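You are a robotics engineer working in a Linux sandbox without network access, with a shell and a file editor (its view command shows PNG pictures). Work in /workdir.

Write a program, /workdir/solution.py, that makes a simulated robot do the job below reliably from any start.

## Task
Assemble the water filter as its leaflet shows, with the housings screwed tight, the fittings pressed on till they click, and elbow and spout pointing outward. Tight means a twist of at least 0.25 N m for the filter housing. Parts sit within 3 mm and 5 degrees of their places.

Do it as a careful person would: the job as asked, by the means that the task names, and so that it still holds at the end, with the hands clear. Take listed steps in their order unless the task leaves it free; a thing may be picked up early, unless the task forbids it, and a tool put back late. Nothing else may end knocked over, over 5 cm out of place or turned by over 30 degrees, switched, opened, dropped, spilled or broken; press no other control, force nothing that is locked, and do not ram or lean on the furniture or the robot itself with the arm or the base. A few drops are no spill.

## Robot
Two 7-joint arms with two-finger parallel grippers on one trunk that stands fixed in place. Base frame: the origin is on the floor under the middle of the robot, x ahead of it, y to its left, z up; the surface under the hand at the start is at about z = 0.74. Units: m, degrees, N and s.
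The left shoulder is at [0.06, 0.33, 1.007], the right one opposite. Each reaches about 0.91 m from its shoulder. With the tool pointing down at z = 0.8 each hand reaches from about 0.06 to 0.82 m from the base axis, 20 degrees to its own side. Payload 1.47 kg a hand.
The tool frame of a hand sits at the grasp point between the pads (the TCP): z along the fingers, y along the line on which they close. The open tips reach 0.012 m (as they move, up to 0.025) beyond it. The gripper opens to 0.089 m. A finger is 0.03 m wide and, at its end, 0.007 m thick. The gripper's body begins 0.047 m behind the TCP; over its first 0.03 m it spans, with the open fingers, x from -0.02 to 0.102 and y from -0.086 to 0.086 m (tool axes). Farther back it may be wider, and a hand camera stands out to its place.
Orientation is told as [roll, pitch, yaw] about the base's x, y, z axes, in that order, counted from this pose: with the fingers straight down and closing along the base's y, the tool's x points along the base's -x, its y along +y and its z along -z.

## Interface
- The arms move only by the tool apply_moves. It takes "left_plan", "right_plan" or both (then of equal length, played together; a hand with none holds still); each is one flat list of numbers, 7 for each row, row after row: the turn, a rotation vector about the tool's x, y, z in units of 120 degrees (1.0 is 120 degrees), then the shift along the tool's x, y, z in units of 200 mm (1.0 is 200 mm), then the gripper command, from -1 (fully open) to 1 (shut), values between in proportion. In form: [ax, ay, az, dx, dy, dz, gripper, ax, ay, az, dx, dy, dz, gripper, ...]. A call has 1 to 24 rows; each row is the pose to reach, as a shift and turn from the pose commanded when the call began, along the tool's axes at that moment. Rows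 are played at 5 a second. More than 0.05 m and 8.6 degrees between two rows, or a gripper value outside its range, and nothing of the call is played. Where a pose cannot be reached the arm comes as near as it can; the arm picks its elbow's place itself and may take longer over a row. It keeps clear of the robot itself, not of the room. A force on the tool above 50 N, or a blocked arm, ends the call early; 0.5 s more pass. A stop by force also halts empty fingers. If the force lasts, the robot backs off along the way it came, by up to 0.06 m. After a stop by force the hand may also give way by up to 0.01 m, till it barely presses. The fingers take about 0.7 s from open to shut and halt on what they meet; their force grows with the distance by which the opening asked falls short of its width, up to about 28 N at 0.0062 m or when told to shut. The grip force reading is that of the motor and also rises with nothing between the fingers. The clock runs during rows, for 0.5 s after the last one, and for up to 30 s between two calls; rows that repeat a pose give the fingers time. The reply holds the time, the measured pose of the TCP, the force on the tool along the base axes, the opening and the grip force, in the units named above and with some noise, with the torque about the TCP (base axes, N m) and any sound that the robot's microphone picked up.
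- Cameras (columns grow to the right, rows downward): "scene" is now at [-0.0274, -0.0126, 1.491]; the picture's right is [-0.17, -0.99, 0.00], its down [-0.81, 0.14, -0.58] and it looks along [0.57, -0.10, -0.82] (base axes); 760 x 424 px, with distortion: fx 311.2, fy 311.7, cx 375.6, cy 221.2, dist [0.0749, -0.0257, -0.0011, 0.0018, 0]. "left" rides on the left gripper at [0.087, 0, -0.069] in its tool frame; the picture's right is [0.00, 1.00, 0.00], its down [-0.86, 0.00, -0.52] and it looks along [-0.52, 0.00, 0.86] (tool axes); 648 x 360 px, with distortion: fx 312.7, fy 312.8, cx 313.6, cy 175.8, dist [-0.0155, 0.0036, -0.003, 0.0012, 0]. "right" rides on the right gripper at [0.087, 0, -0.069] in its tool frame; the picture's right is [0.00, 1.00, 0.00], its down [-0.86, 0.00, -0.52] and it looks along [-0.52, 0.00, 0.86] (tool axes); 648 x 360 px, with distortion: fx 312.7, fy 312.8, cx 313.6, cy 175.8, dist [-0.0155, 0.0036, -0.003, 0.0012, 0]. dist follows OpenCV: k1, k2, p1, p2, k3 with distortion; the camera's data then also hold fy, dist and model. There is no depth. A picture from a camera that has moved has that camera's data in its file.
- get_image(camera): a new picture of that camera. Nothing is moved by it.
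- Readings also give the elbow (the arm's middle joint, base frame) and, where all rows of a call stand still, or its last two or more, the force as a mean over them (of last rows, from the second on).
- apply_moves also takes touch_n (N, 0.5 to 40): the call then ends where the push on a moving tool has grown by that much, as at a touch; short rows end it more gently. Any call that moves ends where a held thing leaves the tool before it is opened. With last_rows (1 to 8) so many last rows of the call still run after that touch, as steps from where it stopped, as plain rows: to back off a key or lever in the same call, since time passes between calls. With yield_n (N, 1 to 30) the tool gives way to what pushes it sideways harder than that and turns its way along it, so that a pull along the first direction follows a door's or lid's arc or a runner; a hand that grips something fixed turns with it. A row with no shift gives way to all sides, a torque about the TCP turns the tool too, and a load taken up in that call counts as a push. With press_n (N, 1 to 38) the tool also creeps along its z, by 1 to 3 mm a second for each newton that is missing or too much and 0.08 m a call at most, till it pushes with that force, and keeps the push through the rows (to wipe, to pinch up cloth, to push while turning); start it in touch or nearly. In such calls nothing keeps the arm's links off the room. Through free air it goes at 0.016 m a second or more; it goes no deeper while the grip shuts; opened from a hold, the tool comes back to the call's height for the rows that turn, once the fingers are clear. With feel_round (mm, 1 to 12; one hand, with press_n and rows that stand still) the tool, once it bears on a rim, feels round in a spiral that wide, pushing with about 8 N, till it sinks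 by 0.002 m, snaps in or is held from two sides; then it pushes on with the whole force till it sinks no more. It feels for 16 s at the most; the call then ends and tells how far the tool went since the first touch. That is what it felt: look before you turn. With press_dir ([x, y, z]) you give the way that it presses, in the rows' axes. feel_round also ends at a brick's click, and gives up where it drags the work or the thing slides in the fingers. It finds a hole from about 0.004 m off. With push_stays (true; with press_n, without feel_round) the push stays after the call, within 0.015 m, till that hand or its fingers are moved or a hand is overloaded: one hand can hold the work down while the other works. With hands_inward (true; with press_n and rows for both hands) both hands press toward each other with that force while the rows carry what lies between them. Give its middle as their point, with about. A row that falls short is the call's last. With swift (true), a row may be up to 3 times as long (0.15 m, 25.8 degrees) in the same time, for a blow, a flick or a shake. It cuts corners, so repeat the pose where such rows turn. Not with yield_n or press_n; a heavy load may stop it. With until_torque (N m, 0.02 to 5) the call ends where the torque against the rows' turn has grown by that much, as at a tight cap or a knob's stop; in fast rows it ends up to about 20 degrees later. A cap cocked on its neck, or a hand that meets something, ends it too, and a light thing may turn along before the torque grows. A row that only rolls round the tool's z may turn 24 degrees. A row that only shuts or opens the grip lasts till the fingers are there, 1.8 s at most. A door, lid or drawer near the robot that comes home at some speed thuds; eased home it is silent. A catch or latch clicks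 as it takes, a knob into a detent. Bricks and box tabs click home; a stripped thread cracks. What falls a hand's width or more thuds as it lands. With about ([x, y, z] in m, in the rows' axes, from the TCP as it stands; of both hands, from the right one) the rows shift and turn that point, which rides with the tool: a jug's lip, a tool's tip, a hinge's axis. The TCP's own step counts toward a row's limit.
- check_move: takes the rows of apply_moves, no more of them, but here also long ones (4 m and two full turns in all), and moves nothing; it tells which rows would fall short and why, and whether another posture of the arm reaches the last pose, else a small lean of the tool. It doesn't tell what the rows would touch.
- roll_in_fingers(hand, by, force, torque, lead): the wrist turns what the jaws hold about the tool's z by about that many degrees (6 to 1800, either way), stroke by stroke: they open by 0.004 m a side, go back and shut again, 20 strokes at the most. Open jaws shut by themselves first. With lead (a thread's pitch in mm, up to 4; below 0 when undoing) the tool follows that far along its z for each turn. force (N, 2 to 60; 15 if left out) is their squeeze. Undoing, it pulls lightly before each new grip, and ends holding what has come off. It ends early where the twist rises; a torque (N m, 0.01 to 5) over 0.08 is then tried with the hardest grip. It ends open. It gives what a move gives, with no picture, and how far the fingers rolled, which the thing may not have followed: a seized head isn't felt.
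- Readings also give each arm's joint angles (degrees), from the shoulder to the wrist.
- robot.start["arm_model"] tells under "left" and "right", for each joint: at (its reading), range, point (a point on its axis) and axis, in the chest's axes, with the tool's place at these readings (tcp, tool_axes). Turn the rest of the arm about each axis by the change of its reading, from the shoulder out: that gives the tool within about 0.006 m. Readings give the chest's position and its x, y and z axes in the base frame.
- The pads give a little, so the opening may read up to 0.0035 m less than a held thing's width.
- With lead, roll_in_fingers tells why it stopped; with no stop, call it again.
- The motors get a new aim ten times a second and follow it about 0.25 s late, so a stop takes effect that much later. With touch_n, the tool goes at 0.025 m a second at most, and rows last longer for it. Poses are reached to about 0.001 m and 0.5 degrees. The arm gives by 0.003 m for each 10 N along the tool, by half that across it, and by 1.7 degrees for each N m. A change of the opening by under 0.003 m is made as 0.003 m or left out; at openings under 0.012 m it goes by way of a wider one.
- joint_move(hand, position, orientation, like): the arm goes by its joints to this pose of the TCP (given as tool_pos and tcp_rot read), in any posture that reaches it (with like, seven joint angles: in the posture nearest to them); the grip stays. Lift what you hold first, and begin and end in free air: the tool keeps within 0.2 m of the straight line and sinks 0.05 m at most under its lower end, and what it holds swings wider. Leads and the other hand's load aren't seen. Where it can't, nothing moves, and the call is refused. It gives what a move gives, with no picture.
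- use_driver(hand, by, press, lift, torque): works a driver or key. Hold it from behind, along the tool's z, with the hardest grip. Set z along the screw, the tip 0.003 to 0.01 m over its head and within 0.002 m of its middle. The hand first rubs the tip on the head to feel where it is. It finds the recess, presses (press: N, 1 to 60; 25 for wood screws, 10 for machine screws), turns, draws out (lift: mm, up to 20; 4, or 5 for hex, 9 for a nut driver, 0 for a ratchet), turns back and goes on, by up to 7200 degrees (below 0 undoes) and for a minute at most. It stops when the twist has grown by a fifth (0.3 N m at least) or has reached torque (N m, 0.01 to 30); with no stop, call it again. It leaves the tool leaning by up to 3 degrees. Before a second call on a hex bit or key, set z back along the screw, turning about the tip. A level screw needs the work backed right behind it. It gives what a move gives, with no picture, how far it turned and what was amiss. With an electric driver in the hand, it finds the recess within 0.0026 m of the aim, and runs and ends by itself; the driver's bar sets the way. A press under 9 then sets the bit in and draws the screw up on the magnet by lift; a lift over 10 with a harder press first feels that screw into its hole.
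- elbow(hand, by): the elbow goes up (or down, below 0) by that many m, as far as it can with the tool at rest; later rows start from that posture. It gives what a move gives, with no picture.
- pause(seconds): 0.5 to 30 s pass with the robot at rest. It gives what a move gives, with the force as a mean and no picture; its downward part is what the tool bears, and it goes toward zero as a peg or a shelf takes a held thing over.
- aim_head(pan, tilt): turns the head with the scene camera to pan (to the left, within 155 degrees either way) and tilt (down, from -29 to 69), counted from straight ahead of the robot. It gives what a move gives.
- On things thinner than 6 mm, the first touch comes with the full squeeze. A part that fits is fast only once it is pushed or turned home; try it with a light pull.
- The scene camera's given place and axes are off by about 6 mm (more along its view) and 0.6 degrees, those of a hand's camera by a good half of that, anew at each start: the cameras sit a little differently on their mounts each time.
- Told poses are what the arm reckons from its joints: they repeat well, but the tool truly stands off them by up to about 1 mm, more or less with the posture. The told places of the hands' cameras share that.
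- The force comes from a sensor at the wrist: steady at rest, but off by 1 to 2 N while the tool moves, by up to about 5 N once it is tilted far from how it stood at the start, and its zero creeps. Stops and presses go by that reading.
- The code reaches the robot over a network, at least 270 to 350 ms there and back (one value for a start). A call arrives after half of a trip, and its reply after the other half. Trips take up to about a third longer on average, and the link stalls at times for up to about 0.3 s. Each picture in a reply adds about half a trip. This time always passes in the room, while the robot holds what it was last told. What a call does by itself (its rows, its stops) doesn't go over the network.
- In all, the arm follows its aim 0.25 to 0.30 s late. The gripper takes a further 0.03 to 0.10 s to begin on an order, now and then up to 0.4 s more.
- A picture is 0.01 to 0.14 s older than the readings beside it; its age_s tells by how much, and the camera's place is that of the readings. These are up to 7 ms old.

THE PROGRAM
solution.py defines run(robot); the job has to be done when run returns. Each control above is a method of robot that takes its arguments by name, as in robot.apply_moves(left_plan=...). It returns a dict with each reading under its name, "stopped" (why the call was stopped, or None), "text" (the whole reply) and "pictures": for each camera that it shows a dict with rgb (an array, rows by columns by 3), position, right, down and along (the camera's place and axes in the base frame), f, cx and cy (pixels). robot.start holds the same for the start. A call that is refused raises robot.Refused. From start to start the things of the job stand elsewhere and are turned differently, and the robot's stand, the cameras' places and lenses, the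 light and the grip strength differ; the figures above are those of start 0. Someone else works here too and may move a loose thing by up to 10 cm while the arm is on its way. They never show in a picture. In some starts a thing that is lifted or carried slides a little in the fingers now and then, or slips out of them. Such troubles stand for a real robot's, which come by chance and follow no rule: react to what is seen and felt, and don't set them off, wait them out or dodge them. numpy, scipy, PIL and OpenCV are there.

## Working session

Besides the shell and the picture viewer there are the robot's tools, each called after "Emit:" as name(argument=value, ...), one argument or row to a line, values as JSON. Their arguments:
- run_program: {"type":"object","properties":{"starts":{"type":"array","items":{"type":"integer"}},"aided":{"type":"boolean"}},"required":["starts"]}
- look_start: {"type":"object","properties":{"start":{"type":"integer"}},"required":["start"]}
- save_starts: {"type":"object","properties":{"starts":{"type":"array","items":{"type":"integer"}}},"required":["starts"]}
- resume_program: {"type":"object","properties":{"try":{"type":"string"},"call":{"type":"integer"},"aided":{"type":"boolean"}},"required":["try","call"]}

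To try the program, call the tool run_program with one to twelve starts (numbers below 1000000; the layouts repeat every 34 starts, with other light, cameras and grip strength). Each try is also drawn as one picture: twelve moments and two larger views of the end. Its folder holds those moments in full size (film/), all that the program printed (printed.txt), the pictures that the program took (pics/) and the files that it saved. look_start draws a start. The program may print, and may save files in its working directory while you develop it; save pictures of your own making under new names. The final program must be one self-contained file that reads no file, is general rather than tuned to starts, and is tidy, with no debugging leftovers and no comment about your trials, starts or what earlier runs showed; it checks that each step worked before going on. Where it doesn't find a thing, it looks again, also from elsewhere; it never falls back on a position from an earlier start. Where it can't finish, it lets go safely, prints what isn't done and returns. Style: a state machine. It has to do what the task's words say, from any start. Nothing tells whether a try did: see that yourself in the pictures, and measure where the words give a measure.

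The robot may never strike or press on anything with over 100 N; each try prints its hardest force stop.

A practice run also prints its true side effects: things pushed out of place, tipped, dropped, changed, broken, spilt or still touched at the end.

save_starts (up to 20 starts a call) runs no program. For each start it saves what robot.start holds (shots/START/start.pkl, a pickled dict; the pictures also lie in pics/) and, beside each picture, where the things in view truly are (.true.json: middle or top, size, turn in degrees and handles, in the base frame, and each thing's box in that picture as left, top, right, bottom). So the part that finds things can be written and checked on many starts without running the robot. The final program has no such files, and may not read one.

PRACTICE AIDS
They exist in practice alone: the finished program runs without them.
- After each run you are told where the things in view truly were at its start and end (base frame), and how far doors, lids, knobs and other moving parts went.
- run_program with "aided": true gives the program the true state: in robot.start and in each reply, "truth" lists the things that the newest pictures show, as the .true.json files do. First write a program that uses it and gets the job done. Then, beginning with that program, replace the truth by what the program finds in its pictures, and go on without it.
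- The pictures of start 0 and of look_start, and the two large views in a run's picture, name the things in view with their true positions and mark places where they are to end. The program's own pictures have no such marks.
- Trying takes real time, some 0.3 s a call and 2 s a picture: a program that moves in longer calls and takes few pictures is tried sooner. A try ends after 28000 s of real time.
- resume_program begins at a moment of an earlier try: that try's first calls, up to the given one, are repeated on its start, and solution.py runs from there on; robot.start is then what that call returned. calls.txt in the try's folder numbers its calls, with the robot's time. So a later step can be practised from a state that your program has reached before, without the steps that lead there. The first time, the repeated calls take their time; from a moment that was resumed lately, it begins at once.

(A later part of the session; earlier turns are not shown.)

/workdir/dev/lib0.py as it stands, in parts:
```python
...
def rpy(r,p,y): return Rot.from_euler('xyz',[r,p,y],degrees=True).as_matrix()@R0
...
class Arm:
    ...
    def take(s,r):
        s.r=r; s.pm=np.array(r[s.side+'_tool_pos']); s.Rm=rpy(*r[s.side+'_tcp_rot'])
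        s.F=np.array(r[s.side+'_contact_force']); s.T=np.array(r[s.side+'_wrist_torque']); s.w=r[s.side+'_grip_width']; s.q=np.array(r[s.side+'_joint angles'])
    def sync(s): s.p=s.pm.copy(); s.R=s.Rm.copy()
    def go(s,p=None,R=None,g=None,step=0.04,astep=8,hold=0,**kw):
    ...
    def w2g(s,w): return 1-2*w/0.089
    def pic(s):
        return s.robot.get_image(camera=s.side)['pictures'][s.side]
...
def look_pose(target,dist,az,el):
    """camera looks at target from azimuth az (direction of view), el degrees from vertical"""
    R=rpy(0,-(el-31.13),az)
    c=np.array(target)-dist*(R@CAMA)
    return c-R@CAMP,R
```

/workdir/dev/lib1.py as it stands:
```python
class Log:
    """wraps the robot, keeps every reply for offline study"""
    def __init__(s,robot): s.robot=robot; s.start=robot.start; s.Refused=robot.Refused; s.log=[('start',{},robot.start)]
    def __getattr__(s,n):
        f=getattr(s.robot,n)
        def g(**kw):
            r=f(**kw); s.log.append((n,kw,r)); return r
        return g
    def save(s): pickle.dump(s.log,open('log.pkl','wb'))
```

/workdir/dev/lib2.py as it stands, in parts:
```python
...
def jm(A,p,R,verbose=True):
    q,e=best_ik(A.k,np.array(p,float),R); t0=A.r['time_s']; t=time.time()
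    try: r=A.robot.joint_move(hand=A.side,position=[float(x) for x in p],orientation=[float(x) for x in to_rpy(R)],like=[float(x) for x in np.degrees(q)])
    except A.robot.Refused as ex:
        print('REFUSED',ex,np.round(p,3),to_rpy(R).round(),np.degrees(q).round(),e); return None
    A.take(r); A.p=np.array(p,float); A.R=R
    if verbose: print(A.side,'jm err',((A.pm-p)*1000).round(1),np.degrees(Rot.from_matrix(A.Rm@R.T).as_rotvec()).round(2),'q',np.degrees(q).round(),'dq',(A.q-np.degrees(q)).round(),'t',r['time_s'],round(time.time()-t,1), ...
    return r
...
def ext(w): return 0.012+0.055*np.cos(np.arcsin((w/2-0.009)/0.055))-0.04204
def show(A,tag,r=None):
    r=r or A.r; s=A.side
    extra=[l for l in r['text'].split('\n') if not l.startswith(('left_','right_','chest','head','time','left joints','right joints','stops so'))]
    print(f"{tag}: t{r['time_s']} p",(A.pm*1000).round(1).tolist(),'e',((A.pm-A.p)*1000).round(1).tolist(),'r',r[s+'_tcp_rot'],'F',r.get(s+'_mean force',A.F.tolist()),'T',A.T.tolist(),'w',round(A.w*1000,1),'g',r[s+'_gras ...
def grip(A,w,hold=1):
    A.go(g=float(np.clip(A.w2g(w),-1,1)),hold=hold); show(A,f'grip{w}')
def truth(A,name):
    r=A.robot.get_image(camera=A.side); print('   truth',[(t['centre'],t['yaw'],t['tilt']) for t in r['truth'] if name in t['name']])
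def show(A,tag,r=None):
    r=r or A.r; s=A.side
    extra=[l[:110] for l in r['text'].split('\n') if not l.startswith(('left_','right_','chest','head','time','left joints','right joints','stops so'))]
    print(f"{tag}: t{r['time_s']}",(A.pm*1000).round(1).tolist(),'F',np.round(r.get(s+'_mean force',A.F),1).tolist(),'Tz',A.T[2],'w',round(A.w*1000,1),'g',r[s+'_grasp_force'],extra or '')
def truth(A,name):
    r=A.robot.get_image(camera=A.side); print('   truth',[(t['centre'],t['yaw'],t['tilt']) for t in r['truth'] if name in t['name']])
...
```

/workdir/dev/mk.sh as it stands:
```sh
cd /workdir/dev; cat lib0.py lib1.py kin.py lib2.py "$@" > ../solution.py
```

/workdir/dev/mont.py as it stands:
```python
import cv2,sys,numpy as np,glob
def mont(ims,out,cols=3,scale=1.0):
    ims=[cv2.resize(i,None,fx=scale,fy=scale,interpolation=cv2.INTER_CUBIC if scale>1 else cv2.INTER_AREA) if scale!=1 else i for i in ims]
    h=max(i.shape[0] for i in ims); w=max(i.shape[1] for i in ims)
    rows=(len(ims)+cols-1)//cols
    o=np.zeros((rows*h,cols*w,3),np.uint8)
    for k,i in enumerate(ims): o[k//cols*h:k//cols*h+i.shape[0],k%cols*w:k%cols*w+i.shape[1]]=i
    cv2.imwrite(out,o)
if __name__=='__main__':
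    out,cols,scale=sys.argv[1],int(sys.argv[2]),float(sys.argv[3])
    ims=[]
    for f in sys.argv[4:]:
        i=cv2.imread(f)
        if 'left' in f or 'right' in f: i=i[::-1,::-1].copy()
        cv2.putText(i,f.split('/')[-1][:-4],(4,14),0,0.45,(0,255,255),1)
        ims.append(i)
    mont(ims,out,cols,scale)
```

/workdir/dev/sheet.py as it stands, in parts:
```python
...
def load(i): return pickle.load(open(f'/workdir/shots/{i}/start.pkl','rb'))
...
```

```bash
cd /workdir && cat dev/e4.py; cat shots/31/pics/000_scene.true.json | python3 -c "
import json,sys
d=json.load(sys.stdin)
for t in (d if isinstance(d,list) else d['things']): print(t)
"; ls runs/009_start65 runs/006_start31/pics; ls start0/pics view
```

```text
def run(robot):
    robot=Log(robot); L,Rr=arms(robot); t0=time.time()
    try: body(robot,L,Rr)
    finally: robot.save(); print(time.time()-t0)
def body(robot,L,Rr):
    # look at the other hand from the side
    jm(Rr,[0.50,-0.15,1.05],rpy(0,0,90),0)
    p,R=look_pose([0.5,-0.15,1.15],0.33,-90,90); jm(L,p,R,0); L.pic()
    jm(Rr,[0.50,-0.15,1.05],rpy(0,0,0),0); L.pic()
    jm(Rr,[0.36,-0.38,1.1],rpy(0,0,0),0)
    D=rpy(0,0,-90)
    jm(L,[0.47,0.218,0.95],D,0)
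    L.go([0.47,0.218,0.83],g=L.w2g(0.070),hold=2); show(L,'hover'); L.pic()
    z=0.755+ext(0.056)
    L.go([0.47,0.218,z],hold=2); show(L,'down')
    for w in (0.059,0.055,0.052): grip(L,w,2); L.pic()
    L.go([0.47,0.218,0.86],hold=2); show(L,'lift'); truth(L,'ring')
    L.go([0.602,0.092,0.83],hold=2); show(L,'over'); truth(L,'ring')
    L.go([0.602,0.092,z+0.019],touch_n=4); show(L,'insert')
    grip(L,0.066); L.go(L.p+[0,0,0.06]); truth(L,'ring')
    L.go(L.p+[0,0,0.08])
    # cartridge
    D=rpy(0,0,0)
    jm(L,[0.63,0.308,0.95],D,0); L.go([0.63,0.308,0.848],hold=1); grip(L,0.030); L.go([0.63,0.308,0.97]); truth(L,'sedi')
    L.go([0.602,0.092,0.97]); L.go([0.602,0.092,0.91],hold=2); truth(L,'sedi')
    L.go([0.602,0.092,0.87],touch_n=5); show(L,'insert')
    L.go(hold=3,press_n=15); show(L,'press')
    grip(L,0.06); L.go(L.p+[0,0,0.08]); truth(L,'sedi')
    # plug
    L.go([0.555,0.305,0.96],g=L.w2g(0.034)); z=0.768+ext(0.016); L.go([0.555,0.305,z],hold=1); grip(L,0.008); L.go([0.555,0.305,0.95]); truth(L,'plug')
    L.go([0.602,0.092,0.95]); L.go([0.602,0.092,0.926],hold=2); truth(L,'plug')
    L.go([0.602,0.092,0.89],touch_n=5); show(L,'insert')
    L.go(hold=3,press_n=15); show(L,'press')
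    grip(L,0.034); L.go(L.p+[0,0,0.06]); truth(L,'plug')
    L.go([0.42,0.35,1.08])
    # housing
    A=Rr; jm(A,[0.65,-0.295,1.02],D,0); z=0.748+0.096+ext(0.056); A.go([0.65,-0.295,z],hold=1); grip(A,0.049); A.go([0.65,-0.295,1.04]); truth(A,'hous')
    A.go([0.602,0.092,1.04],hold=2); A.go([0.602,0.092,1.02],hold=2); truth(A,'hous')
    A.go([0.602,0.092,0.93]); show(A,'down'); A.go([0.602,0.092,0.89],touch_n=4); show(A,'touch'); truth(A,'hous')
    for k in range(4):
        r=robot.roll_in_fingers(hand='right',by=360,force=30,torque=0.4,lead=3); A.take(r); A.sync(); show(A,'roll'); truth(A,'hous')
    A.go(g=-1); A.go(A.p+[0,0,0.1]); truth(A,'')
{'name': 'filter base', 'centre': [0.57, 0.005, 0.771], 'size': [0.28, 0.15, 0.062], 'yaw': -90.0, 'tilt': 0, 'foot_top_z': [0.74, 0.802], 'box': [296, 179, 386, 230]}
{'name': 'sealing ring', 'centre': [0.47, 0.392, 0.758], 'size': [0.056, 0.056, 0.005], 'yaw': -90.0, 'tilt': 0, 'foot_top_z': [0.756, 0.761], 'box': [200, 238, 222, 256]}
{'name': 'sediment cartridge', 'centre': [0.63, 0.308, 0.798], 'size': [0.036, 0.038, 0.1], 'yaw': 67.0, 'tilt': 0, 'foot_top_z': [0.748, 0.848], 'box': [232, 177, 253, 207]}
{'name': 'cartridge plug', 'centre': [0.555, 0.375, 0.765], 'size': [0.036, 0.036, 0.03], 'yaw': -90.0, 'tilt': 0, 'foot_top_z': [0.75, 0.78], 'box': [214, 216, 227, 226]}
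{'name': 'sealing ring', 'centre': [0.47, 0.305, 0.758], 'size': [0.056, 0.056, 0.005], 'yaw': -90.0, 'tilt': 0, 'foot_top_z': [0.756, 0.761], 'box': [232, 233, 253, 251]}
{'name': 'carbon cartridge', 'centre': [0.377, 0.33, 0.79], 'size': [0.036, 0.038, 0.1], 'yaw': 46.0, 'tilt': 0, 'foot_top_z': [0.74, 0.84], 'box': [207, 251, 240, 281]}
{'name': 'cartridge plug', 'centre': [0.555, 0.305, 0.765], 'size': [0.036, 0.036, 0.03], 'yaw': -90.0, 'tilt': 0, 'foot_top_z': [0.75, 0.78], 'box': [238, 213, 251, 223]}
{'name': 'sealing ring', 'centre': [0.47, 0.218, 0.758], 'size': [0.056, 0.056, 0.005], 'yaw': -90.0, 'tilt': 0, 'foot_top_z': [0.756, 0.761], 'box': [262, 229, 283, 246]}
{'name': 'resin cartridge', 'centre': [0.428, 0.049, 0.79], 'size': [0.036, 0.038, 0.1], 'yaw': 2.0, 'tilt': 0, 'foot_top_z': [0.74, 0.84], 'box': [320, 221, 337, 250]}
{'name': 'cartridge plug', 'centre': [0.677, 0.16, 0.755], 'size': [0.036, 0.036, 0.03], 'yaw': 176.0, 'tilt': 0, 'foot_top_z': [0.74, 0.77], 'box': [287, 181, 298, 190]}
{'name': 'filter housing', 'centre': [0.547, -0.455, 0.772], 'size': [0.056, 0.056, 0.124], 'yaw': -90.0, 'tilt': 94, 'foot_top_z': [0.738, 0.806], 'box': [458, 174, 495, 204]}
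{'name': 'filter housing', 'centre': [0.65, -0.295, 0.81], 'size': [0.056, 0.056, 0.124], 'yaw': -90.0, 'tilt': 0, 'foot_top_z': [0.748, 0.872], 'box': [414, 146, 435, 182]}
{'name': 'filter housing', 'centre': [0.719, -0.168, 0.772], 'size': [0.056, 0.056, 0.124], 'yaw': -17.0, 'tilt': 86, 'foot_top_z': [0.728, 0.815], 'box': [365, 155, 402, 173]}
{'name': 'inlet elbow', 'centre': [0.642, -0.411, 0.755], 'size': [0.044, 0.02, 0.032], 'yaw': 30.0, 'tilt': 90, 'foot_top_z': [0.74, 0.77], 'box': [446, 166, 461, 179]}
{'name': 'pressure gauge', 'centre': [0.465, -0.295, 0.765], 'size': [0.034, 0.034, 0.034], 'yaw': -90.0, 'tilt': 0, 'foot_top_z': [0.748, 0.782], 'box': [432, 208, 444, 220]}
{'name': 'flow knob', 'centre': [0.452, -0.042, 0.752], 'size': [0.028, 0.028, 0.024], 'yaw': -151.0, 'tilt': 0, 'foot_top_z': [0.74, 0.764], 'box': [355, 226, 363, 238]}
runs/006_start31/pics:
000_left.json
000_left.png
000_right.json
000_right.png
000_scene.json
000_scene.png
005_left.json
005_left.png
007_left.json
007_left.png
010_left.json
010_left.png
013_left.json
013_left.png
016_left.json
016_left.png
018_left.json
018_left.png
021_left.json
021_left.png
024_left.json
024_left.png
026_left.json
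026_left.png
029_left.json
029_left.png
034_right.json
034_right.png
036_right.json
036_right.png
039_right.json
039_right.png
042_right.json
042_right.png
045_right.json
045_right.png
047_right.json
047_right.png
050_scene.json
050_scene.png

runs/009_start65:
calls.txt
film
film.png
log.pkl
pics
printed.txt
solution.py
start0/pics:
000_left.json
000_left.png
000_right.json
000_right.png
000_scene.json
000_scene.png

view:
a.png
sheet0.png
sheet12.png
sheet16.png
sheet4.png
sheet8.png
```

View /workdir/shots/31/pics/000_scene.png

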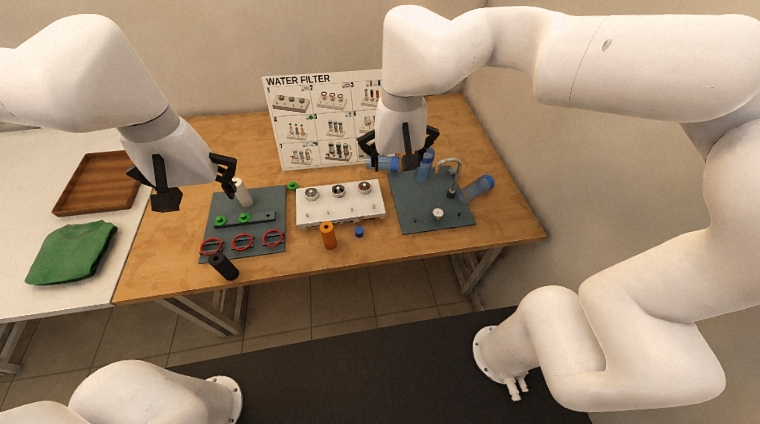

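```bash
cd /workdir && cat > dev/e7.py <<'EOF'
def body(robot,L,Rr):
    C=np.array([0.602,-0.082])
    jm(Rr,[0.36,-0.38,1.1],rpy(0,0,0),0)
    D=rpy(0,0,-90)
    jm(L,[0.47,0.218,0.95],D,0)
    z=0.757+ext(0.01)
    L.go([0.47-0.0232,0.218,0.82],g=L.w2g(0.022),hold=2); L.go([0.47-0.0232,0.218,z],hold=1)
    grip(L,0.0,3)
    L.go(L.p+[0,0,0.06],step=0.02,hold=2)
    L.go([0.47-0.0232,0.218,0.93]); L.go([C[0]-0.0232,C[1],0.93]); L.go([C[0]-0.0232,C[1],0.835],hold=2)
    L.go([C[0]-0.0232,C[1],0.81],touch_n=3); show(L,'touch')
    L.sync(); grip(L,0.016,3); L.go(L.p+[0,0,0.1]); truth(L,'ring')
    D=rpy(0,0,0)
    jm(L,[0.428,0.049,0.95],D,0); L.go(g=L.w2g(0.06)); L.go([0.428,0.049,0.84],hold=1); grip(L,0.0); L.go([0.428,0.049,0.93])
    L.go([*C,0.93]); L.go([*C,0.91],hold=2); show(L,'over')
    L.go([*C,0.87],touch_n=5); show(L,'insert')
    grip(L,0.06); L.go(L.p+[0,0,0.06]); truth(L,'resin')
    L.go([0.555,0.305,0.94],g=L.w2g(0.034)); z=0.768+ext(0.016); L.go([0.555,0.305,z],hold=1); grip(L,0.0); L.go([0.555,0.305,0.94])
    L.go([*C,0.94]); L.go([*C,0.926],hold=2)
    L.go([*C,0.89],touch_n=5); show(L,'insert')
    grip(L,0.034); L.go(L.p+[0,0,0.04]); truth(L,'plug')
    L.go([0.42,0.25,1.0])
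    p,R=look_pose([*C,0.82],0.22,-60,65); jm(L,p,R,0)
    A=Rr; jm(A,[0.65,-0.295,1.0],D,0); z=0.748+0.096+ext(0.056); A.go([0.65,-0.295,z],hold=1); grip(A,0.0); A.go([0.65,-0.295,1.04],step=0.02); truth(A,'hous')
    A.go([*C,1.04],hold=2,step=0.02); A.go([*C,1.02],hold=2)
    A.go([*C,0.93],step=0.02); show(A,'down'); A.go([*C,0.89],touch_n=4); show(A,'touch'); truth(L,'hous')
    for k in range(5):
        r=robot.roll_in_fingers(hand='right',by=240,force=30,torque=0.4,lead=3); A.take(r); A.sync(); show(A,'roll'); print(r['text'][-420:]); truth(L,'hous')
    A.go(g=-1); A.go(A.p+[0,0,0.1]); truth(L,'')
EOF
sh dev/mk.sh e7.py
```

```text
(no output)
```

Emit:
run_program(
  starts=[31],
  aided=true,
)

```text
start 31: the program ran to its end; ended at 212 s after 59 calls; force stops 0; side effects: none; picture: runs/010_start31/film.png
truly, at the start (base frame, m): filter base middle [0.57, 0.005, 0.771], turned -90.0 degrees; sealing ring middle [0.47, 0.392, 0.758], turned -90.0 degrees; sediment cartridge middle [0.63, 0.308, 0.798], turned 67.0 degrees; cartridge plug middle [0.555, 0.375, 0.765], turned -90.0 degrees; sealing ring middle [0.47, 0.305, 0.758], turned -90.0 degrees; carbon cartridge middle [0.377, 0.33, 0.79], turned 46.0 degrees; cartridge plug middle [0.555, 0.305, 0.765], turned -90.0 degrees; sealing ring middle [0.47, 0.218, 0.758], turned -90.0 degrees; resin cartridge middle [0.428, 0.049, 0.79], turned 2.0 degrees; cartridge plug middle [0.677, 0.16, 0.755], turned 176.0 degrees; filter housing middle [0.547, -0.455, 0.772], turned -90.0 degrees; filter housing middle [0.65, -0.295, 0.81], turned -90.0 degrees; filter housing middle [0.719, -0.168, 0.772], turned -17.0 degrees; inlet elbow middle [0.642, -0.411, 0.755],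 turned 30.0 degrees; pressure gauge middle [0.465, -0.295, 0.765], turned -90.0 degrees; flow knob middle [0.452, -0.042, 0.752], turned -151.0 degrees
truly, at the end (base frame, m): filter base middle [0.567, 0.004, 0.771], turned -91.0 degrees; sealing ring middle [0.47, 0.392, 0.758], turned -90.0 degrees; sediment cartridge middle [0.63, 0.308, 0.798], turned 67.0 degrees; cartridge plug middle [0.555, 0.375, 0.765], turned -90.0 degrees; sealing ring middle [0.47, 0.305, 0.758], turned -90.0 degrees; carbon cartridge middle [0.377, 0.33, 0.79], turned 46.0 degrees; cartridge plug middle [0.597, -0.085, 0.879], turned -91.0 degrees; sealing ring middle [0.598, -0.084, 0.778], turned -92.0 degrees; resin cartridge middle [0.597, -0.084, 0.826], turned 1.0 degrees; cartridge plug middle [0.677, 0.16, 0.755], turned 176.0 degrees; filter housing middle [0.547, -0.455, 0.772], turned -90.0 degrees; filter housing middle [0.597, -0.084, 0.843], turned -109.0 degrees; filter housing middle [0.719, -0.168, 0.772], turned -17.0 degrees; inlet elbow middle [0.642, -0.411, 0.755], turned 30.0 degrees; pressure gauge middle [0.465, -0.295, 0.765], turned -90.0 degrees; flow knob middle [0.452, -0.042, 0.752], turned -151.0 degrees
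 [-0.2, -0.1, 0.5]
right_mean force: [0.04, 0.26, 0.31]
right_wrist_torque: [0.01, -0.03, -0.01]
right_grip_width: 0.0692
right_grasp_force: 0.1
right_joint angles: [23.6, 27.8, 1.2, 90.6, -0.8, 62.0, 25.3]
right_elbow: [0.2269, -0.2561, 1.242]
chest position: [0.0001, 0.0001, 1.007]
chest axes: [[1.0, 0.0, 0.0], [0.0, 1.0, 0.0], [0.0, 0.0, 1.0]]
head pan, tilt: [-9.7, 54.6]
fingers rolled: 240.0
strokes: 3
   truth [([0.547, -0.455, 0.772], -90.0, 94), ([0.602, -0.082, 0.845], -91.0, 0), ([0.719, -0.168, 0.772], -17.0, 86)]
roll: t183.5 [599.7, -82.4, 899.2] F [0.2, -0.2, 0.1] Tz -0.01 w 69.2 g 0.0 ['fingers rolled: 240.0', 'strokes: 3']
t_force: [-0.4, -0.2, 0.4]
right_mean force: [0.22, -0.16, 0.13]
right_wrist_torque: [0.02, -0.05, -0.01]
right_grip_width: 0.0692
right_grasp_force: 0.0
right_joint angles: [30.5, 27.5, -7.2, 91.4, 3.6, 61.5, 82.8]
right_elbow: [0.2201, -0.2439, 1.2429]
chest position: [0.0001, 0.0001, 1.007]
chest axes: [[1.0, 0.0, 0.0], [0.0, 1.0, 0.0], [0.0, 0.0, 1.0]]
head pan, tilt: [-9.7, 54.6]
fingers rolled: 240.0
strokes: 3
   truth [([0.547, -0.455, 0.772], -90.0, 94), ([0.6, -0.083, 0.844], 29.0, 0), ([0.719, -0.168, 0.772], -17.0, 86)]
roll: t208.1 [596.8, -84.7, 899.8] F [-0.4, -0.2, 0.1] Tz -0.01 w 69.2 g 0.2 ['fingers rolled: 113.0', 'strokes: 3', 'stopped: the twist at the wrist rose to the torque asked for']
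]
right_wrist_torque: [0.07, -0.06, -0.01]
right_grip_width: 0.0692
right_grasp_force: 0.2
right_joint angles: [16.2, 27.6, 10.4, 91.2, -5.6, 62.7, -15.4]
right_elbow: [0.2322, -0.2699, 1.2428]
chest position: [0.0001, 0.0001, 1.007]
chest axes: [[1.0, 0.0, 0.0], [0.0, 1.0, 0.0], [0.0, 0.0, 1.0]]
head pan, tilt: [-9.7, 54.6]
fingers rolled: 113.0
strokes: 3
stopped: the twist at the wrist rose to the torque asked for
   truth [([0.547, -0.455, 0.772], -90.0, 94), ([0.597, -0.084, 0.843], -109.0, 0), ([0.719, -0.168, 0.772], -17.0, 86)]
   truth [([0.567, 0.004, 0.771], -91.0, 0), ([0.47, 0.392, 0.758], -90.0, 0), ([0.63, 0.308, 0.798], 67.0, 0), ([0.555, 0.375, 0.765], -90.0, 0), ([0.47, 0.305, 0.758], -90.0, 0), ([0.377, 0.33, 0.79], 46.0, 0), ([0.597, -0.085, 0.879], -91.0, 0), ([0.598, -0.084, 0.778], -92.0, 0), ([0.597, -0.084, 0.826], 1.0, 0), ([0.677, 0.16, 0.755], 176.0, 0), ([0.547, -0.455, 0.772], -90.0, 94), ([0.597, -0.084, 0.843], -109.0, 0), ([0.719, -0.168, 0.772], -17.0, 86), ([0.642, -0.411, 0.755], 30.0, 90), ([0.465, -0.295, 0.765], -90.0, 0), ([0.452, -0.042, 0.752], -151.0, 0)]
183.66374397277832
```

```bash
cd /workdir && grep -E "^(touch|insert|down|over|roll|   truth)" runs/010_start31/printed.txt | cut -c1-260; cat runs/010_start31/calls.txt | tail -25 | cut -c1-200; ls runs/010_start31/pics
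```

```text
touch: t28.1 [578.7, -82.1, 819.5] F [0.3, -0.2, 0.2] Tz 0.0 w 9.1 g 28.0 ['stopped in row 1 (left hand): the force on the tool changed by as much as was asked; the commanded pose now li']
   truth [([0.47, 0.392, 0.758], -90.0, 0), ([0.47, 0.305, 0.758], -90.0, 0), ([0.602, -0.081, 0.778], -90.0, 0)]
over: t48.4 [602.1, -81.9, 910.1] F [0.0, -0.0, -1.5] Tz 0.01 w 38.0 g 27.6 
insert: t51.0 [602.4, -81.9, 876.8] F [-0.3, 0.1, -0.1] Tz 0.0 w 38.0 g 27.8 ['stopped in row 2 (left hand): the force on the tool changed by as much as was asked; the commanded pose now li']
   truth [([0.603, -0.082, 0.826], 2.0, 0)]
insert: t72.0 [602.5, -82.1, 907.5] F [-0.1, 0.4, 0.3] Tz 0.0 w 16.1 g 27.9 ['stopped in row 1 (left hand): the force on the tool changed by as much as was asked; the commanded pose now li']
   truth [([0.555, 0.375, 0.765], -90.0, 0), ([0.602, -0.082, 0.879], -90.0, 0), ([0.677, 0.16, 0.755], 176.0, 0)]
   truth [([0.547, -0.455, 0.772], -90.0, 94), ([0.65, -0.295, 0.984], -90.0, 0), ([0.719, -0.168, 0.772], -17.0, 86)]
down: t106.7 [602.1, -81.9, 929.6] F [0.3, 0.2, -0.6] Tz 0.0 w 55.6 g 27.4 
touch: t108.8 [602.1, -82.2, 904.3] F [0.0, 0.1, 0.5] Tz -0.01 w 55.6 g 27.5 ['stopped in row 2 (right hand): the force on the tool changed by as much as was asked; the commanded pose now l']
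   truth [([0.547, -0.455, 0.772], -90.0, 94), ([0.602, -0.082, 0.849], -90.0, 0), ([0.719, -0.168, 0.772], -17.0, 86)]
roll: t118.5 [601.7, -82.1, 902.0] F [-0.0, 0.0, 0.4] Tz -0.01 w 69.2 g 0.1 ['fingers rolled: 240.0', 'strokes: 2']
   truth [([0.547, -0.455, 0.772], -90.0, 94), ([0.602, -0.082, 0.848], 30.0, 0), ([0.719, -0.168, 0.772], -17.0, 86)]
roll: t137.4 [601.9, -82.4, 901.1] F [-0.2, 0.0, 0.4] Tz -0.01 w 69.2 g 0.1 ['fingers rolled: 240.0', 'strokes: 3']
   truth [([0.547, -0.455, 0.772], -90.0, 94), ([0.602, -0.082, 0.846], 150.0, 0), ([0.719, -0.168, 0.772], -17.0, 86)]
roll: t164.8 [602.1, -82.5, 900.6] F [0.0, 0.3, 0.3] Tz -0.01 w 69.2 g 0.1 ['fingers rolled: 240.0', 'strokes: 3']
   truth [([0.547, -0.455, 0.772], -90.0, 94), ([0.602, -0.082, 0.845], -91.0, 0), ([0.719, -0.168, 0.772], -17.0, 86)]
roll: t183.5 [599.7, -82.4, 899.2] F [0.2, -0.2, 0.1] Tz -0.01 w 69.2 g 0.0 ['fingers rolled: 240.0', 'strokes: 3']
   truth [([0.547, -0.455, 0.772], -90.0, 94), ([0.6, -0.083, 0.844], 29.0, 0), ([0.719, -0.168, 0.772], -17.0, 86)]
roll: t208.1 [596.8, -84.7, 899.8] F [-0.4, -0.2, 0.1] Tz -0.01 w 69.2 g 0.2 ['fingers rolled: 113.0', 'strokes: 3', 'stopped: the twist at the wrist rose to the torque asked for']
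   truth [([0.547, -0.455, 0.772], -90.0, 94), ([0.597, -0.084, 0.843], -109.0, 0), ([0.719, -0.168, 0.772], -17.0, 86)]
   truth [([0.567, 0.004, 0.771], -91.0, 0), ([0.47, 0.392, 0.758], -90.0, 0), ([0.63, 0.308, 0.798], 67.0, 0), ([0.555, 0.375, 0.765], -90.0, 0), ([0.47, 0.305, 0.758], -90.0, 0), ([0.377, 0.33, 0.79], 46.0, 0), ([0.597, -0.085, 0.879], -91.0, 0), ([0.598, -0
35 78.4 s apply_moves
36 85.1 s joint_move
37 92.9 s joint_move
38 94.8 s apply_moves
39 96.5 s apply_moves
40 99.2 s apply_moves
41 99.5 s get_image
42 103.2 s apply_moves
43 104.6 s apply_moves
44 106.7 s apply_moves
45 108.8 s apply_moves
46 109.2 s get_image
47 118.5 s roll_in_fingers
48 118.8 s get_image
49 137.4 s roll_in_fingers
50 137.8 s get_image
51 164.8 s roll_in_fingers
52 165.1 s get_image
53 183.5 s roll_in_fingers
54 183.8 s get_image
55 208.1 s roll_in_fingers
56 208.4 s get_image
57 210.1 s apply_moves
58 211.6 s apply_moves
59 212.0 s get_image
000_left.json
000_left.png
000_right.json
000_right.png
000_scene.json
000_scene.png
018_left.json
018_left.png
032_left.json
032_left.png
045_left.json
045_left.png
056_right.json
056_right.png
062_left.json
062_left.png
065_left.json
065_left.png
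068_left.json
068_left.png
071_left.json
071_left.png
074_left.json
074_left.png
077_left.json
077_left.png
080_left.json
080_left.png
```

View /workdir/runs/010_start31/film.png

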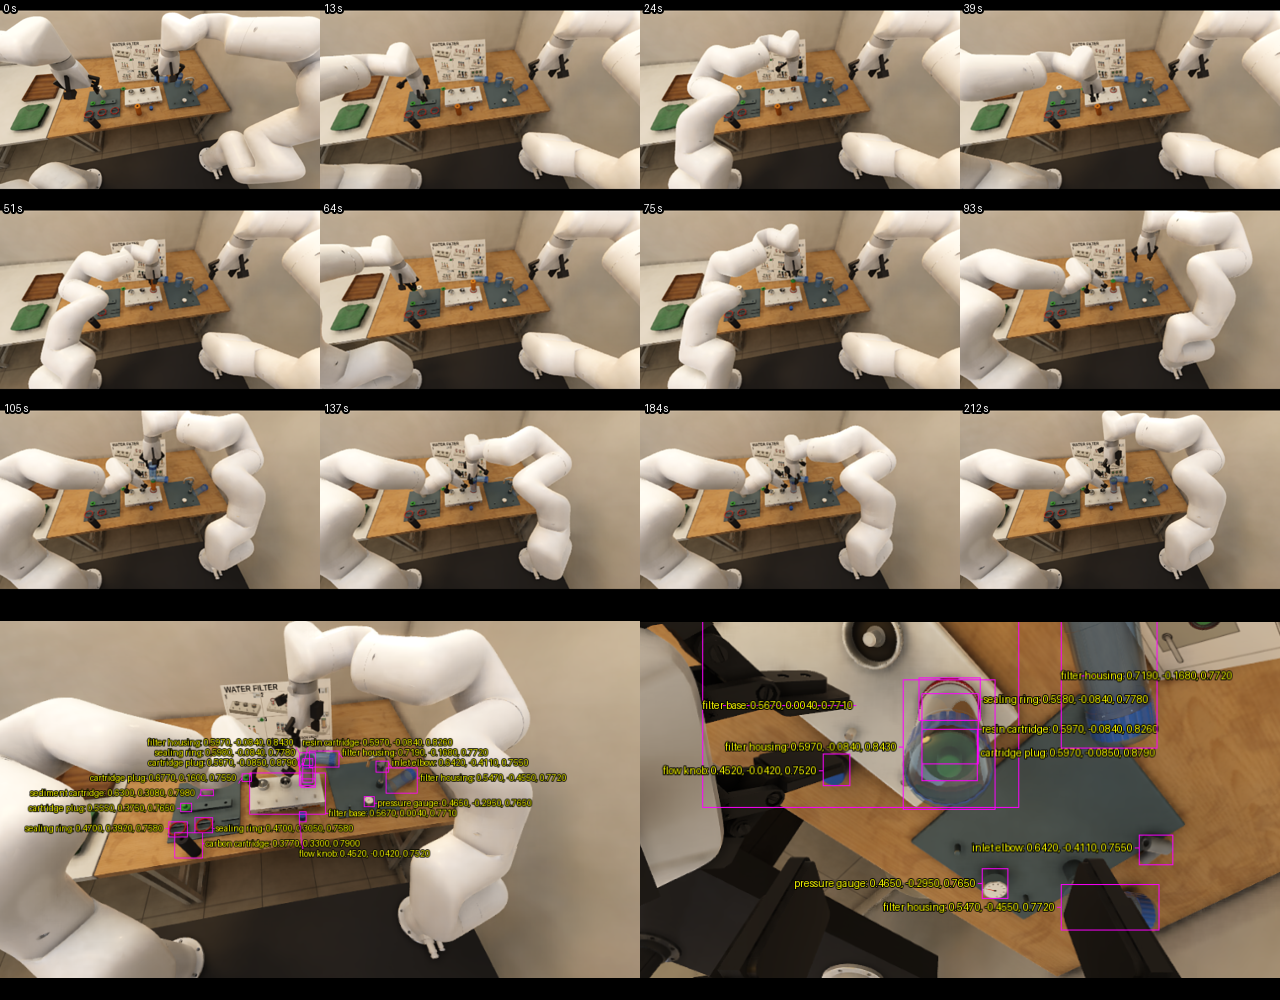

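```bash
cd /workdir
cat > dev/e8.py <<'EOF'
def fit(A,src,dst,ztip,zbot,w,name,D):
    z=ztip+ext(w); off=z-zbot
    A.go([*src,0.93],R=D,g=A.w2g(w+0.016)); A.go([*src,z],hold=1,step=0.03); grip(A,0.0); A.go([*src,z+0.03],step=0.01); show(A,'lift'); A.go([*src,0.9]); truth(A,name)
    A.go([*dst,0.9]); A.go([*dst,0.796+off],hold=2); 
    A.go([*dst,0.77+off],touch_n=3); show(A,'touch'); print('bottom',A.pm[2]-off)
    for k in range(12):
        A.go(A.p+[0,0,-0.001],hold=2); show(A,'step %.1f'%((A.pm[2]-off)*1000))
        if A.F[2]>30: break
    truth(A,name)
    A.sync()
    for k in range(4):
        A.go(A.p+[0,0,0.002],hold=2); show(A,'pull %.1f'%((A.pm[2]-off)*1000))
        if A.F[2]<-4: break
    grip(A,w+0.016); A.go(A.p+[0,0,0.06]); truth(A,name)
def body(robot,L,Rr):
    jm(L,[0.36,0.38,1.1],rpy(0,0,0),0)
    D=rpy(0,0,-90); A=Rr
    jm(A,[0.465,-0.295,0.95],D,0)
    fit(A,(0.465,-0.295),(0.52,0.045),0.769,0.748,0.034,'gauge',D)
    fit(A,(0.452,-0.042),(0.52,-0.030),0.748,0.740,0.028,'knob',D)
    p,R=look_pose([0.555,-0.365,0.82],0.25,0,80); jm(A,p,R,0); A.pic()
    p,R=look_pose([0.52,0.0,0.79],0.17,0,65); jm(A,p,R,0); A.pic()
EOF
sh dev/mk.sh e8.py
```

```text
(no output)
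```

Emit:
run_program(
  starts=[31],
  aided=true,
)

```text
start 31: the program ran to its end; ended at 105 s after 64 calls; force stops 0; side effects: none; picture: runs/011_start31/film.png
truly, at the start (base frame, m): filter base middle [0.57, 0.005, 0.771], turned -90.0 degrees; sealing ring middle [0.47, 0.392, 0.758], turned -90.0 degrees; sediment cartridge middle [0.63, 0.308, 0.798], turned 67.0 degrees; cartridge plug middle [0.555, 0.375, 0.765], turned -90.0 degrees; sealing ring middle [0.47, 0.305, 0.758], turned -90.0 degrees; carbon cartridge middle [0.377, 0.33, 0.79], turned 46.0 degrees; cartridge plug middle [0.555, 0.305, 0.765], turned -90.0 degrees; sealing ring middle [0.47, 0.218, 0.758], turned -90.0 degrees; resin cartridge middle [0.428, 0.049, 0.79], turned 2.0 degrees; cartridge plug middle [0.677, 0.16, 0.755], turned 176.0 degrees; filter housing middle [0.547, -0.455, 0.772], turned -90.0 degrees; filter housing middle [0.65, -0.295, 0.81], turned -90.0 degrees; filter housing middle [0.719, -0.168, 0.772], turned -17.0 degrees; inlet elbow middle [0.642, -0.411, 0.755], turned 30.0 degrees; pressure gauge middle [0.465, -0.295, 0.765], turned -90.0 degrees; flow knob middle [0.452, -0.042, 0.752], turned -151.0 degrees
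truly, at the end (base frame, m): filter base middle [0.57, 0.005, 0.771], turned -90.0 degrees; sealing ring middle [0.47, 0.392, 0.758], turned -90.0 degrees; sediment cartridge middle [0.63, 0.308, 0.798], turned 67.0 degrees; cartridge plug middle [0.555, 0.375, 0.765], turned -90.0 degrees; sealing ring middle [0.47, 0.305, 0.758], turned -90.0 degrees; carbon cartridge middle [0.377, 0.33, 0.79], turned 46.0 degrees; cartridge plug middle [0.555, 0.305, 0.765], turned -90.0 degrees; sealing ring middle [0.47, 0.218, 0.758], turned -90.0 degrees; resin cartridge middle [0.428, 0.049, 0.79], turned 2.0 degrees; cartridge plug middle [0.677, 0.16, 0.755], turned 176.0 degrees; filter housing middle [0.547, -0.455, 0.772], turned -90.0 degrees; filter housing middle [0.65, -0.295, 0.81], turned -90.0 degrees; filter housing middle [0.719, -0.168, 0.772], turned -17.0 degrees; pressure gauge middle [0.52, 0.045, 0.793], turned -90.0 degrees; flow knob middle [0.531, -0.053, 0.79], turned -163.0 degrees; filter spout middle [0.55, -0.335, 0.836], turned 90.0 degrees
45.0, 821.6] F [-7.7, -6.6, 19.8] Tz 0.01 w 33.5 g 28.2 ['heard: snap']
   truth [([0.52, 0.045, 0.793], -90.0, 1)]
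pull 776.2: t44.7 [520.2, 45.0, 821.6] F [-6.2, -5.3, 16.5] Tz 0.01 w 33.5 g 27.7 
pull 776.2: t46.2 [520.2, 45.1, 821.6] F [-4.7, -3.9, 13.2] Tz 0.01 w 33.5 g 27.8 
pull 776.2: t47.8 [520.2, 45.1, 821.6] F [-3.2, -2.6, 9.8] Tz 0.01 w 33.5 g 28.2 
pull 776.2: t49.2 [520.2, 44.8, 821.6] F [-2.0, -1.7, 6.7] Tz 0.01 w 33.5 g 28.0 
grip0.05: t51.1 [520.2, 44.7, 821.5] F [-0.1, 0.2, 0.5] Tz 0.0 w 50.4 g 0.1 
   truth [([0.52, 0.045, 0.793], -90.0, 0)]
grip0.0: t58.5 [456.0, -38.1, 770.3] F [-0.2, 0.0, 14.5] Tz 0.0 w 27.3 g 28.0 
lift: t60.2 [451.1, -42.4, 791.2] F [0.1, -0.1, 0.0] Tz -0.01 w 27.3 g 28.0 
   truth [([0.451, -0.046, 0.872], -148.0, 3)]
touch: t66.3 [519.5, -29.9, 819.2] F [0.2, 0.0, 0.9] Tz 0.0 w 27.3 g 27.9 ['stopped in row 1 (right hand): the force on the tool changed by as much as was asked; the commanded pose now l']
bottom 0.7864677442494834
step 786.5: t67.8 [519.7, -29.8, 819.2] F [-0.3, -0.2, 2.5] Tz 0.0 w 27.3 g 27.5 
step 786.5: t69.3 [519.7, -29.8, 819.2] F [-1.0, -0.6, 4.8] Tz 0.0 w 27.3 g 27.5 
step 786.5: t70.7 [519.8, -29.7, 819.2] F [-1.7, -1.2, 6.6] Tz 0.0 w 27.3 g 27.7 
step 786.5: t72.2 [520.0, -29.5, 819.2] F [-2.1, -1.5, 8.1] Tz 0.0 w 27.3 g 28.3 
step 786.6: t73.7 [520.3, -29.4, 819.3] F [-2.3, -0.9, 9.4] Tz 0.0 w 27.3 g 27.9 
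step 786.6: t75.1 [520.3, -29.4, 819.3] F [-3.3, -1.5, 11.3] Tz 0.0 w 27.3 g 27.7 
step 786.6: t76.6 [520.5, -29.3, 819.3] F [-3.8, -1.9, 13.0] Tz 0.0 w 27.3 g 27.4 
step 786.6: t78.0 [520.6, -29.2, 819.3] F [-3.1, -2.2, 14.2] Tz 0.0 w 27.3 g 27.4 
step 786.5: t79.5 [520.6, -29.2, 819.2] F [-4.0, -2.9, 16.0] Tz 0.0 w 27.3 g 28.4 
step 786.5: t81.0 [520.7, -29.1, 819.2] F [-4.7, -3.4, 17.8] Tz 0.0 w 27.3 g 27.8 
step 786.3: t82.5 [520.9, -28.9, 819.0] F [-5.2, -3.7, 19.4] Tz 0.0 w 27.3 g 28.0 
step 786.3: t83.9 [521.3, -28.5, 819.0] F [-5.7, -3.9, 20.9] Tz 0.0 w 27.3 g 28.0 
   truth [([0.521, -0.032, 0.802], -148.0, 1)]
pull 786.3: t85.9 [521.4, -28.5, 819.0] F [-4.1, -2.0, 17.2] Tz 0.0 w 27.3 g 27.6 
pull 786.3: t87.4 [521.4, -28.5, 819.0] F [-2.4, -0.7, 13.5] Tz -0.01 w 27.3 g 27.8 
pull 786.3: t88.8 [521.3, -28.5, 819.0] F [1.0, 0.8, 9.1] Tz -0.01 w 27.3 g 27.7 
pull 786.3: t90.3 [521.4, -28.5, 819.0] F [1.1, 1.7, 6.1] Tz -0.01 w 27.3 g 27.8 
grip0.044: t92.2 [521.0, -28.8, 819.0] F [0.1, 0.2, 0.5] Tz -0.01 w 43.7 g 0.1 
   truth [([0.531, -0.053, 0.79], -163.0, 90)]
87.27641940116882
```

```bash
cd /workdir && cut -c1-170 runs/011_start31/printed.txt | head -34; python3 - <<'EOF'
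import pickle
L=pickle.load(open('runs/011_start31/log.pkl','rb'))
for i,(n,kw,r) in enumerate(L):
    if n=='get_image' and i>len(L)-5:
        for t in r['truth']:
            if 'spout' in t['name']: print(t)
for i in range(30,40):
    n,kw,r=L[i]
    print(i,n,r.get('right_tool_pos'),r.get('right_contact_force'),r.get('stopped'))
EOF
ls runs/011_start31/pics
```

```text
grip0.0: t15.4 [465.3, -295.2, 793.3] F [-0.1, 0.2, 0.3] Tz 0.0 w 33.5 g 28.0 
lift: t17.1 [465.2, -295.3, 823.6] F [0.2, -0.3, -0.4] Tz 0.0 w 33.5 g 27.4 
   truth [([0.465, -0.295, 0.872], -90.0, 0)]
touch: t25.1 [520.2, 44.8, 822.8] F [0.1, 0.2, 0.6] Tz 0.0 w 33.5 g 27.4 ['stopped in row 1 (right hand): the force on the tool changed by as much as was asked; the comma
bottom 0.7774249285583488
step 777.3: t26.6 [520.3, 44.8, 822.7] F [-0.4, -0.1, 2.2] Tz 0.0 w 33.5 g 28.5 
step 777.3: t28.1 [520.4, 44.9, 822.7] F [-0.7, -0.5, 4.4] Tz 0.0 w 33.5 g 28.3 
step 777.3: t29.5 [520.5, 44.9, 822.7] F [-1.7, -1.3, 6.1] Tz 0.01 w 33.5 g 27.6 
step 777.3: t31.0 [520.5, 45.0, 822.7] F [-2.5, -2.0, 7.9] Tz 0.01 w 33.5 g 28.5 
step 777.2: t32.5 [520.4, 45.1, 822.6] F [-3.2, -2.7, 9.5] Tz 0.0 w 33.5 g 27.9 
step 777.2: t34.0 [520.4, 45.1, 822.6] F [-3.9, -3.3, 11.2] Tz 0.01 w 33.5 g 28.0 
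step 777.2: t35.4 [520.4, 45.2, 822.6] F [-4.7, -4.0, 12.9] Tz 0.0 w 33.5 g 27.9 
step 777.1: t36.9 [520.5, 45.2, 822.5] F [-5.5, -4.7, 14.6] Tz 0.0 w 33.5 g 27.8 
step 777.1: t38.3 [520.5, 45.2, 822.5] F [-6.2, -5.3, 16.3] Tz 0.0 w 33.5 g 27.3 
step 777.1: t39.8 [520.5, 45.2, 822.5] F [-7.0, -5.9, 17.9] Tz 0.0 w 33.5 g 28.1 
step 777.0: t41.2 [520.5, 45.3, 822.4] F [-7.6, -6.5, 19.6] Tz 0.0 w 33.5 g 27.9 
step 776.2: t42.7 [520.2, 45.0, 821.6] F [-7.7, -6.6, 19.8] Tz 0.01 w 33.5 g 28.2 ['heard: snap']
   truth [([0.52, 0.045, 0.793], -90.0, 1)]
pull 776.2: t44.7 [520.2, 45.0, 821.6] F [-6.2, -5.3, 16.5] Tz 0.01 w 33.5 g 27.7 
pull 776.2: t46.2 [520.2, 45.1, 821.6] F [-4.7, -3.9, 13.2] Tz 0.01 w 33.5 g 27.8 
pull 776.2: t47.8 [520.2, 45.1, 821.6] F [-3.2, -2.6, 9.8] Tz 0.01 w 33.5 g 28.2 
pull 776.2: t49.2 [520.2, 44.8, 821.6] F [-2.0, -1.7, 6.7] Tz 0.01 w 33.5 g 28.0 
grip0.05: t51.1 [520.2, 44.7, 821.5] F [-0.1, 0.2, 0.5] Tz 0.0 w 50.4 g 0.1 
   truth [([0.52, 0.045, 0.793], -90.0, 0)]
grip0.0: t58.5 [456.0, -38.1, 770.3] F [-0.2, 0.0, 14.5] Tz 0.0 w 27.3 g 28.0 
lift: t60.2 [451.1, -42.4, 791.2] F [0.1, -0.1, 0.0] Tz -0.01 w 27.3 g 28.0 
   truth [([0.451, -0.046, 0.872], -148.0, 3)]
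touch: t66.3 [519.5, -29.9, 819.2] F [0.2, 0.0, 0.9] Tz 0.0 w 27.3 g 27.9 ['stopped in row 1 (right hand): the force on the tool changed by as much as was asked; the comm
bottom 0.7864677442494834
step 786.5: t67.8 [519.7, -29.8, 819.2] F [-0.3, -0.2, 2.5] Tz 0.0 w 27.3 g 27.5 
step 786.5: t69.3 [519.7, -29.8, 819.2] F [-1.0, -0.6, 4.8] Tz 0.0 w 27.3 g 27.5 
step 786.5: t70.7 [519.8, -29.7, 819.2] F [-1.7, -1.2, 6.6] Tz 0.0 w 27.3 g 27.7 
step 786.5: t72.2 [520.0, -29.5, 819.2] F [-2.1, -1.5, 8.1] Tz 0.0 w 27.3 g 28.3 
step 786.6: t73.7 [520.3, -29.4, 819.3] F [-2.3, -0.9, 9.4] Tz 0.0 w 27.3 g 27.9 
30 apply_moves [0.5198, 0.0448, 0.8786] [-0.2, 0.2, 0.5] None
31 get_image None None None
32 apply_moves [0.4511, -0.0422, 0.9188] [-0.3, 0.4, 0.1] None
33 apply_moves [0.4561, -0.038, 0.7703] [-0.1, -0.1, 14.2] None
34 apply_moves [0.456, -0.0381, 0.7703] [-0.4, 0.1, 14.8] None
35 apply_moves [0.4511, -0.0424, 0.7912] [0.1, -0.1, 0.0] None
36 apply_moves [0.4508, -0.0424, 0.8893] [0.0, 0.3, 0.0] None
37 get_image None None None
38 apply_moves [0.5195, -0.0301, 0.8886] [-0.2, 0.0, 0.0] None
39 apply_moves [0.5196, -0.0299, 0.8193] [-0.5, 0.0, 4.0] None
000_left.json
000_left.png
000_right.json
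000_right.png
000_scene.json
000_scene.png
010_right.json
010_right.png
030_right.json
030_right.png
039_right.json
039_right.png
046_right.json
046_right.png
066_right.json
066_right.png
075_right.json
075_right.png
077_right.json
077_right.png
081_right.json
081_right.png
```

```bash
cd /workdir && python3 dev/mont.py view/a.png 2 1.4 runs/011_start31/pics/077_right.png runs/011_start31/pics/081_right.png; grep -l spout runs/011_start31/pics/* runs/011_start31/*.* | head; python3 - <<'EOF'
import pickle
L=pickle.load(open('runs/011_start31/log.pkl','rb'))
for i,(n,kw,r) in enumerate(L):
    if n=='get_image':
        print(i,[t['name'] for t in r['truth']])
EOF
```

```text
8 ['filter base', 'sealing ring', 'sediment cartridge', 'cartridge plug', 'sealing ring', 'carbon cartridge', 'cartridge plug', 'sealing ring', 'resin cartridge', 'cartridge plug', 'filter housing', 'filter housing', 'filter housing', 'inlet elbow', 'pressure gauge', 'flow knob']
24 ['filter base', 'sealing ring', 'sediment cartridge', 'cartridge plug', 'sealing ring', 'carbon cartridge', 'cartridge plug', 'sealing ring', 'resin cartridge', 'cartridge plug', 'filter housing', 'filter housing', 'filter housing', 'inlet elbow', 'pressure gauge', 'flow knob']
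31 ['filter base', 'sealing ring', 'sediment cartridge', 'cartridge plug', 'sealing ring', 'carbon cartridge', 'cartridge plug', 'sealing ring', 'resin cartridge', 'cartridge plug', 'filter housing', 'filter housing', 'filter housing', 'inlet elbow', 'pressure gauge', 'flow knob']
37 ['filter base', 'sealing ring', 'sediment cartridge', 'cartridge plug', 'sealing ring', 'carbon cartridge', 'cartridge plug', 'sealing ring', 'resin cartridge', 'cartridge plug', 'filter housing', 'filter housing', 'filter housing', 'inlet elbow', 'pressure gauge', 'flow knob']
53 ['filter base', 'sealing ring', 'sediment cartridge', 'cartridge plug', 'sealing ring', 'carbon cartridge', 'cartridge plug', 'sealing ring', 'resin cartridge', 'cartridge plug', 'filter housing', 'filter housing', 'filter housing', 'inlet elbow', 'pressure gauge', 'flow knob']
60 ['filter base', 'sealing ring', 'sediment cartridge', 'cartridge plug', 'sealing ring', 'carbon cartridge', 'cartridge plug', 'sealing ring', 'resin cartridge', 'cartridge plug', 'filter housing', 'filter housing', 'filter housing', 'inlet elbow', 'pressure gauge', 'flow knob']
62 ['filter base', 'sealing ring', 'sediment cartridge', 'cartridge plug', 'sealing ring', 'carbon cartridge', 'cartridge plug', 'sealing ring', 'resin cartridge', 'cartridge plug', 'filter housing', 'filter housing', 'filter housing', 'inlet elbow', 'pressure gauge', 'flow knob']
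64 ['filter base', 'sealing ring', 'sediment cartridge', 'cartridge plug', 'sealing ring', 'carbon cartridge', 'cartridge plug', 'sealing ring', 'resin cartridge', 'cartridge plug', 'filter housing', 'filter housing', 'filter housing', 'inlet elbow', 'pressure gauge', 'flow knob']
```

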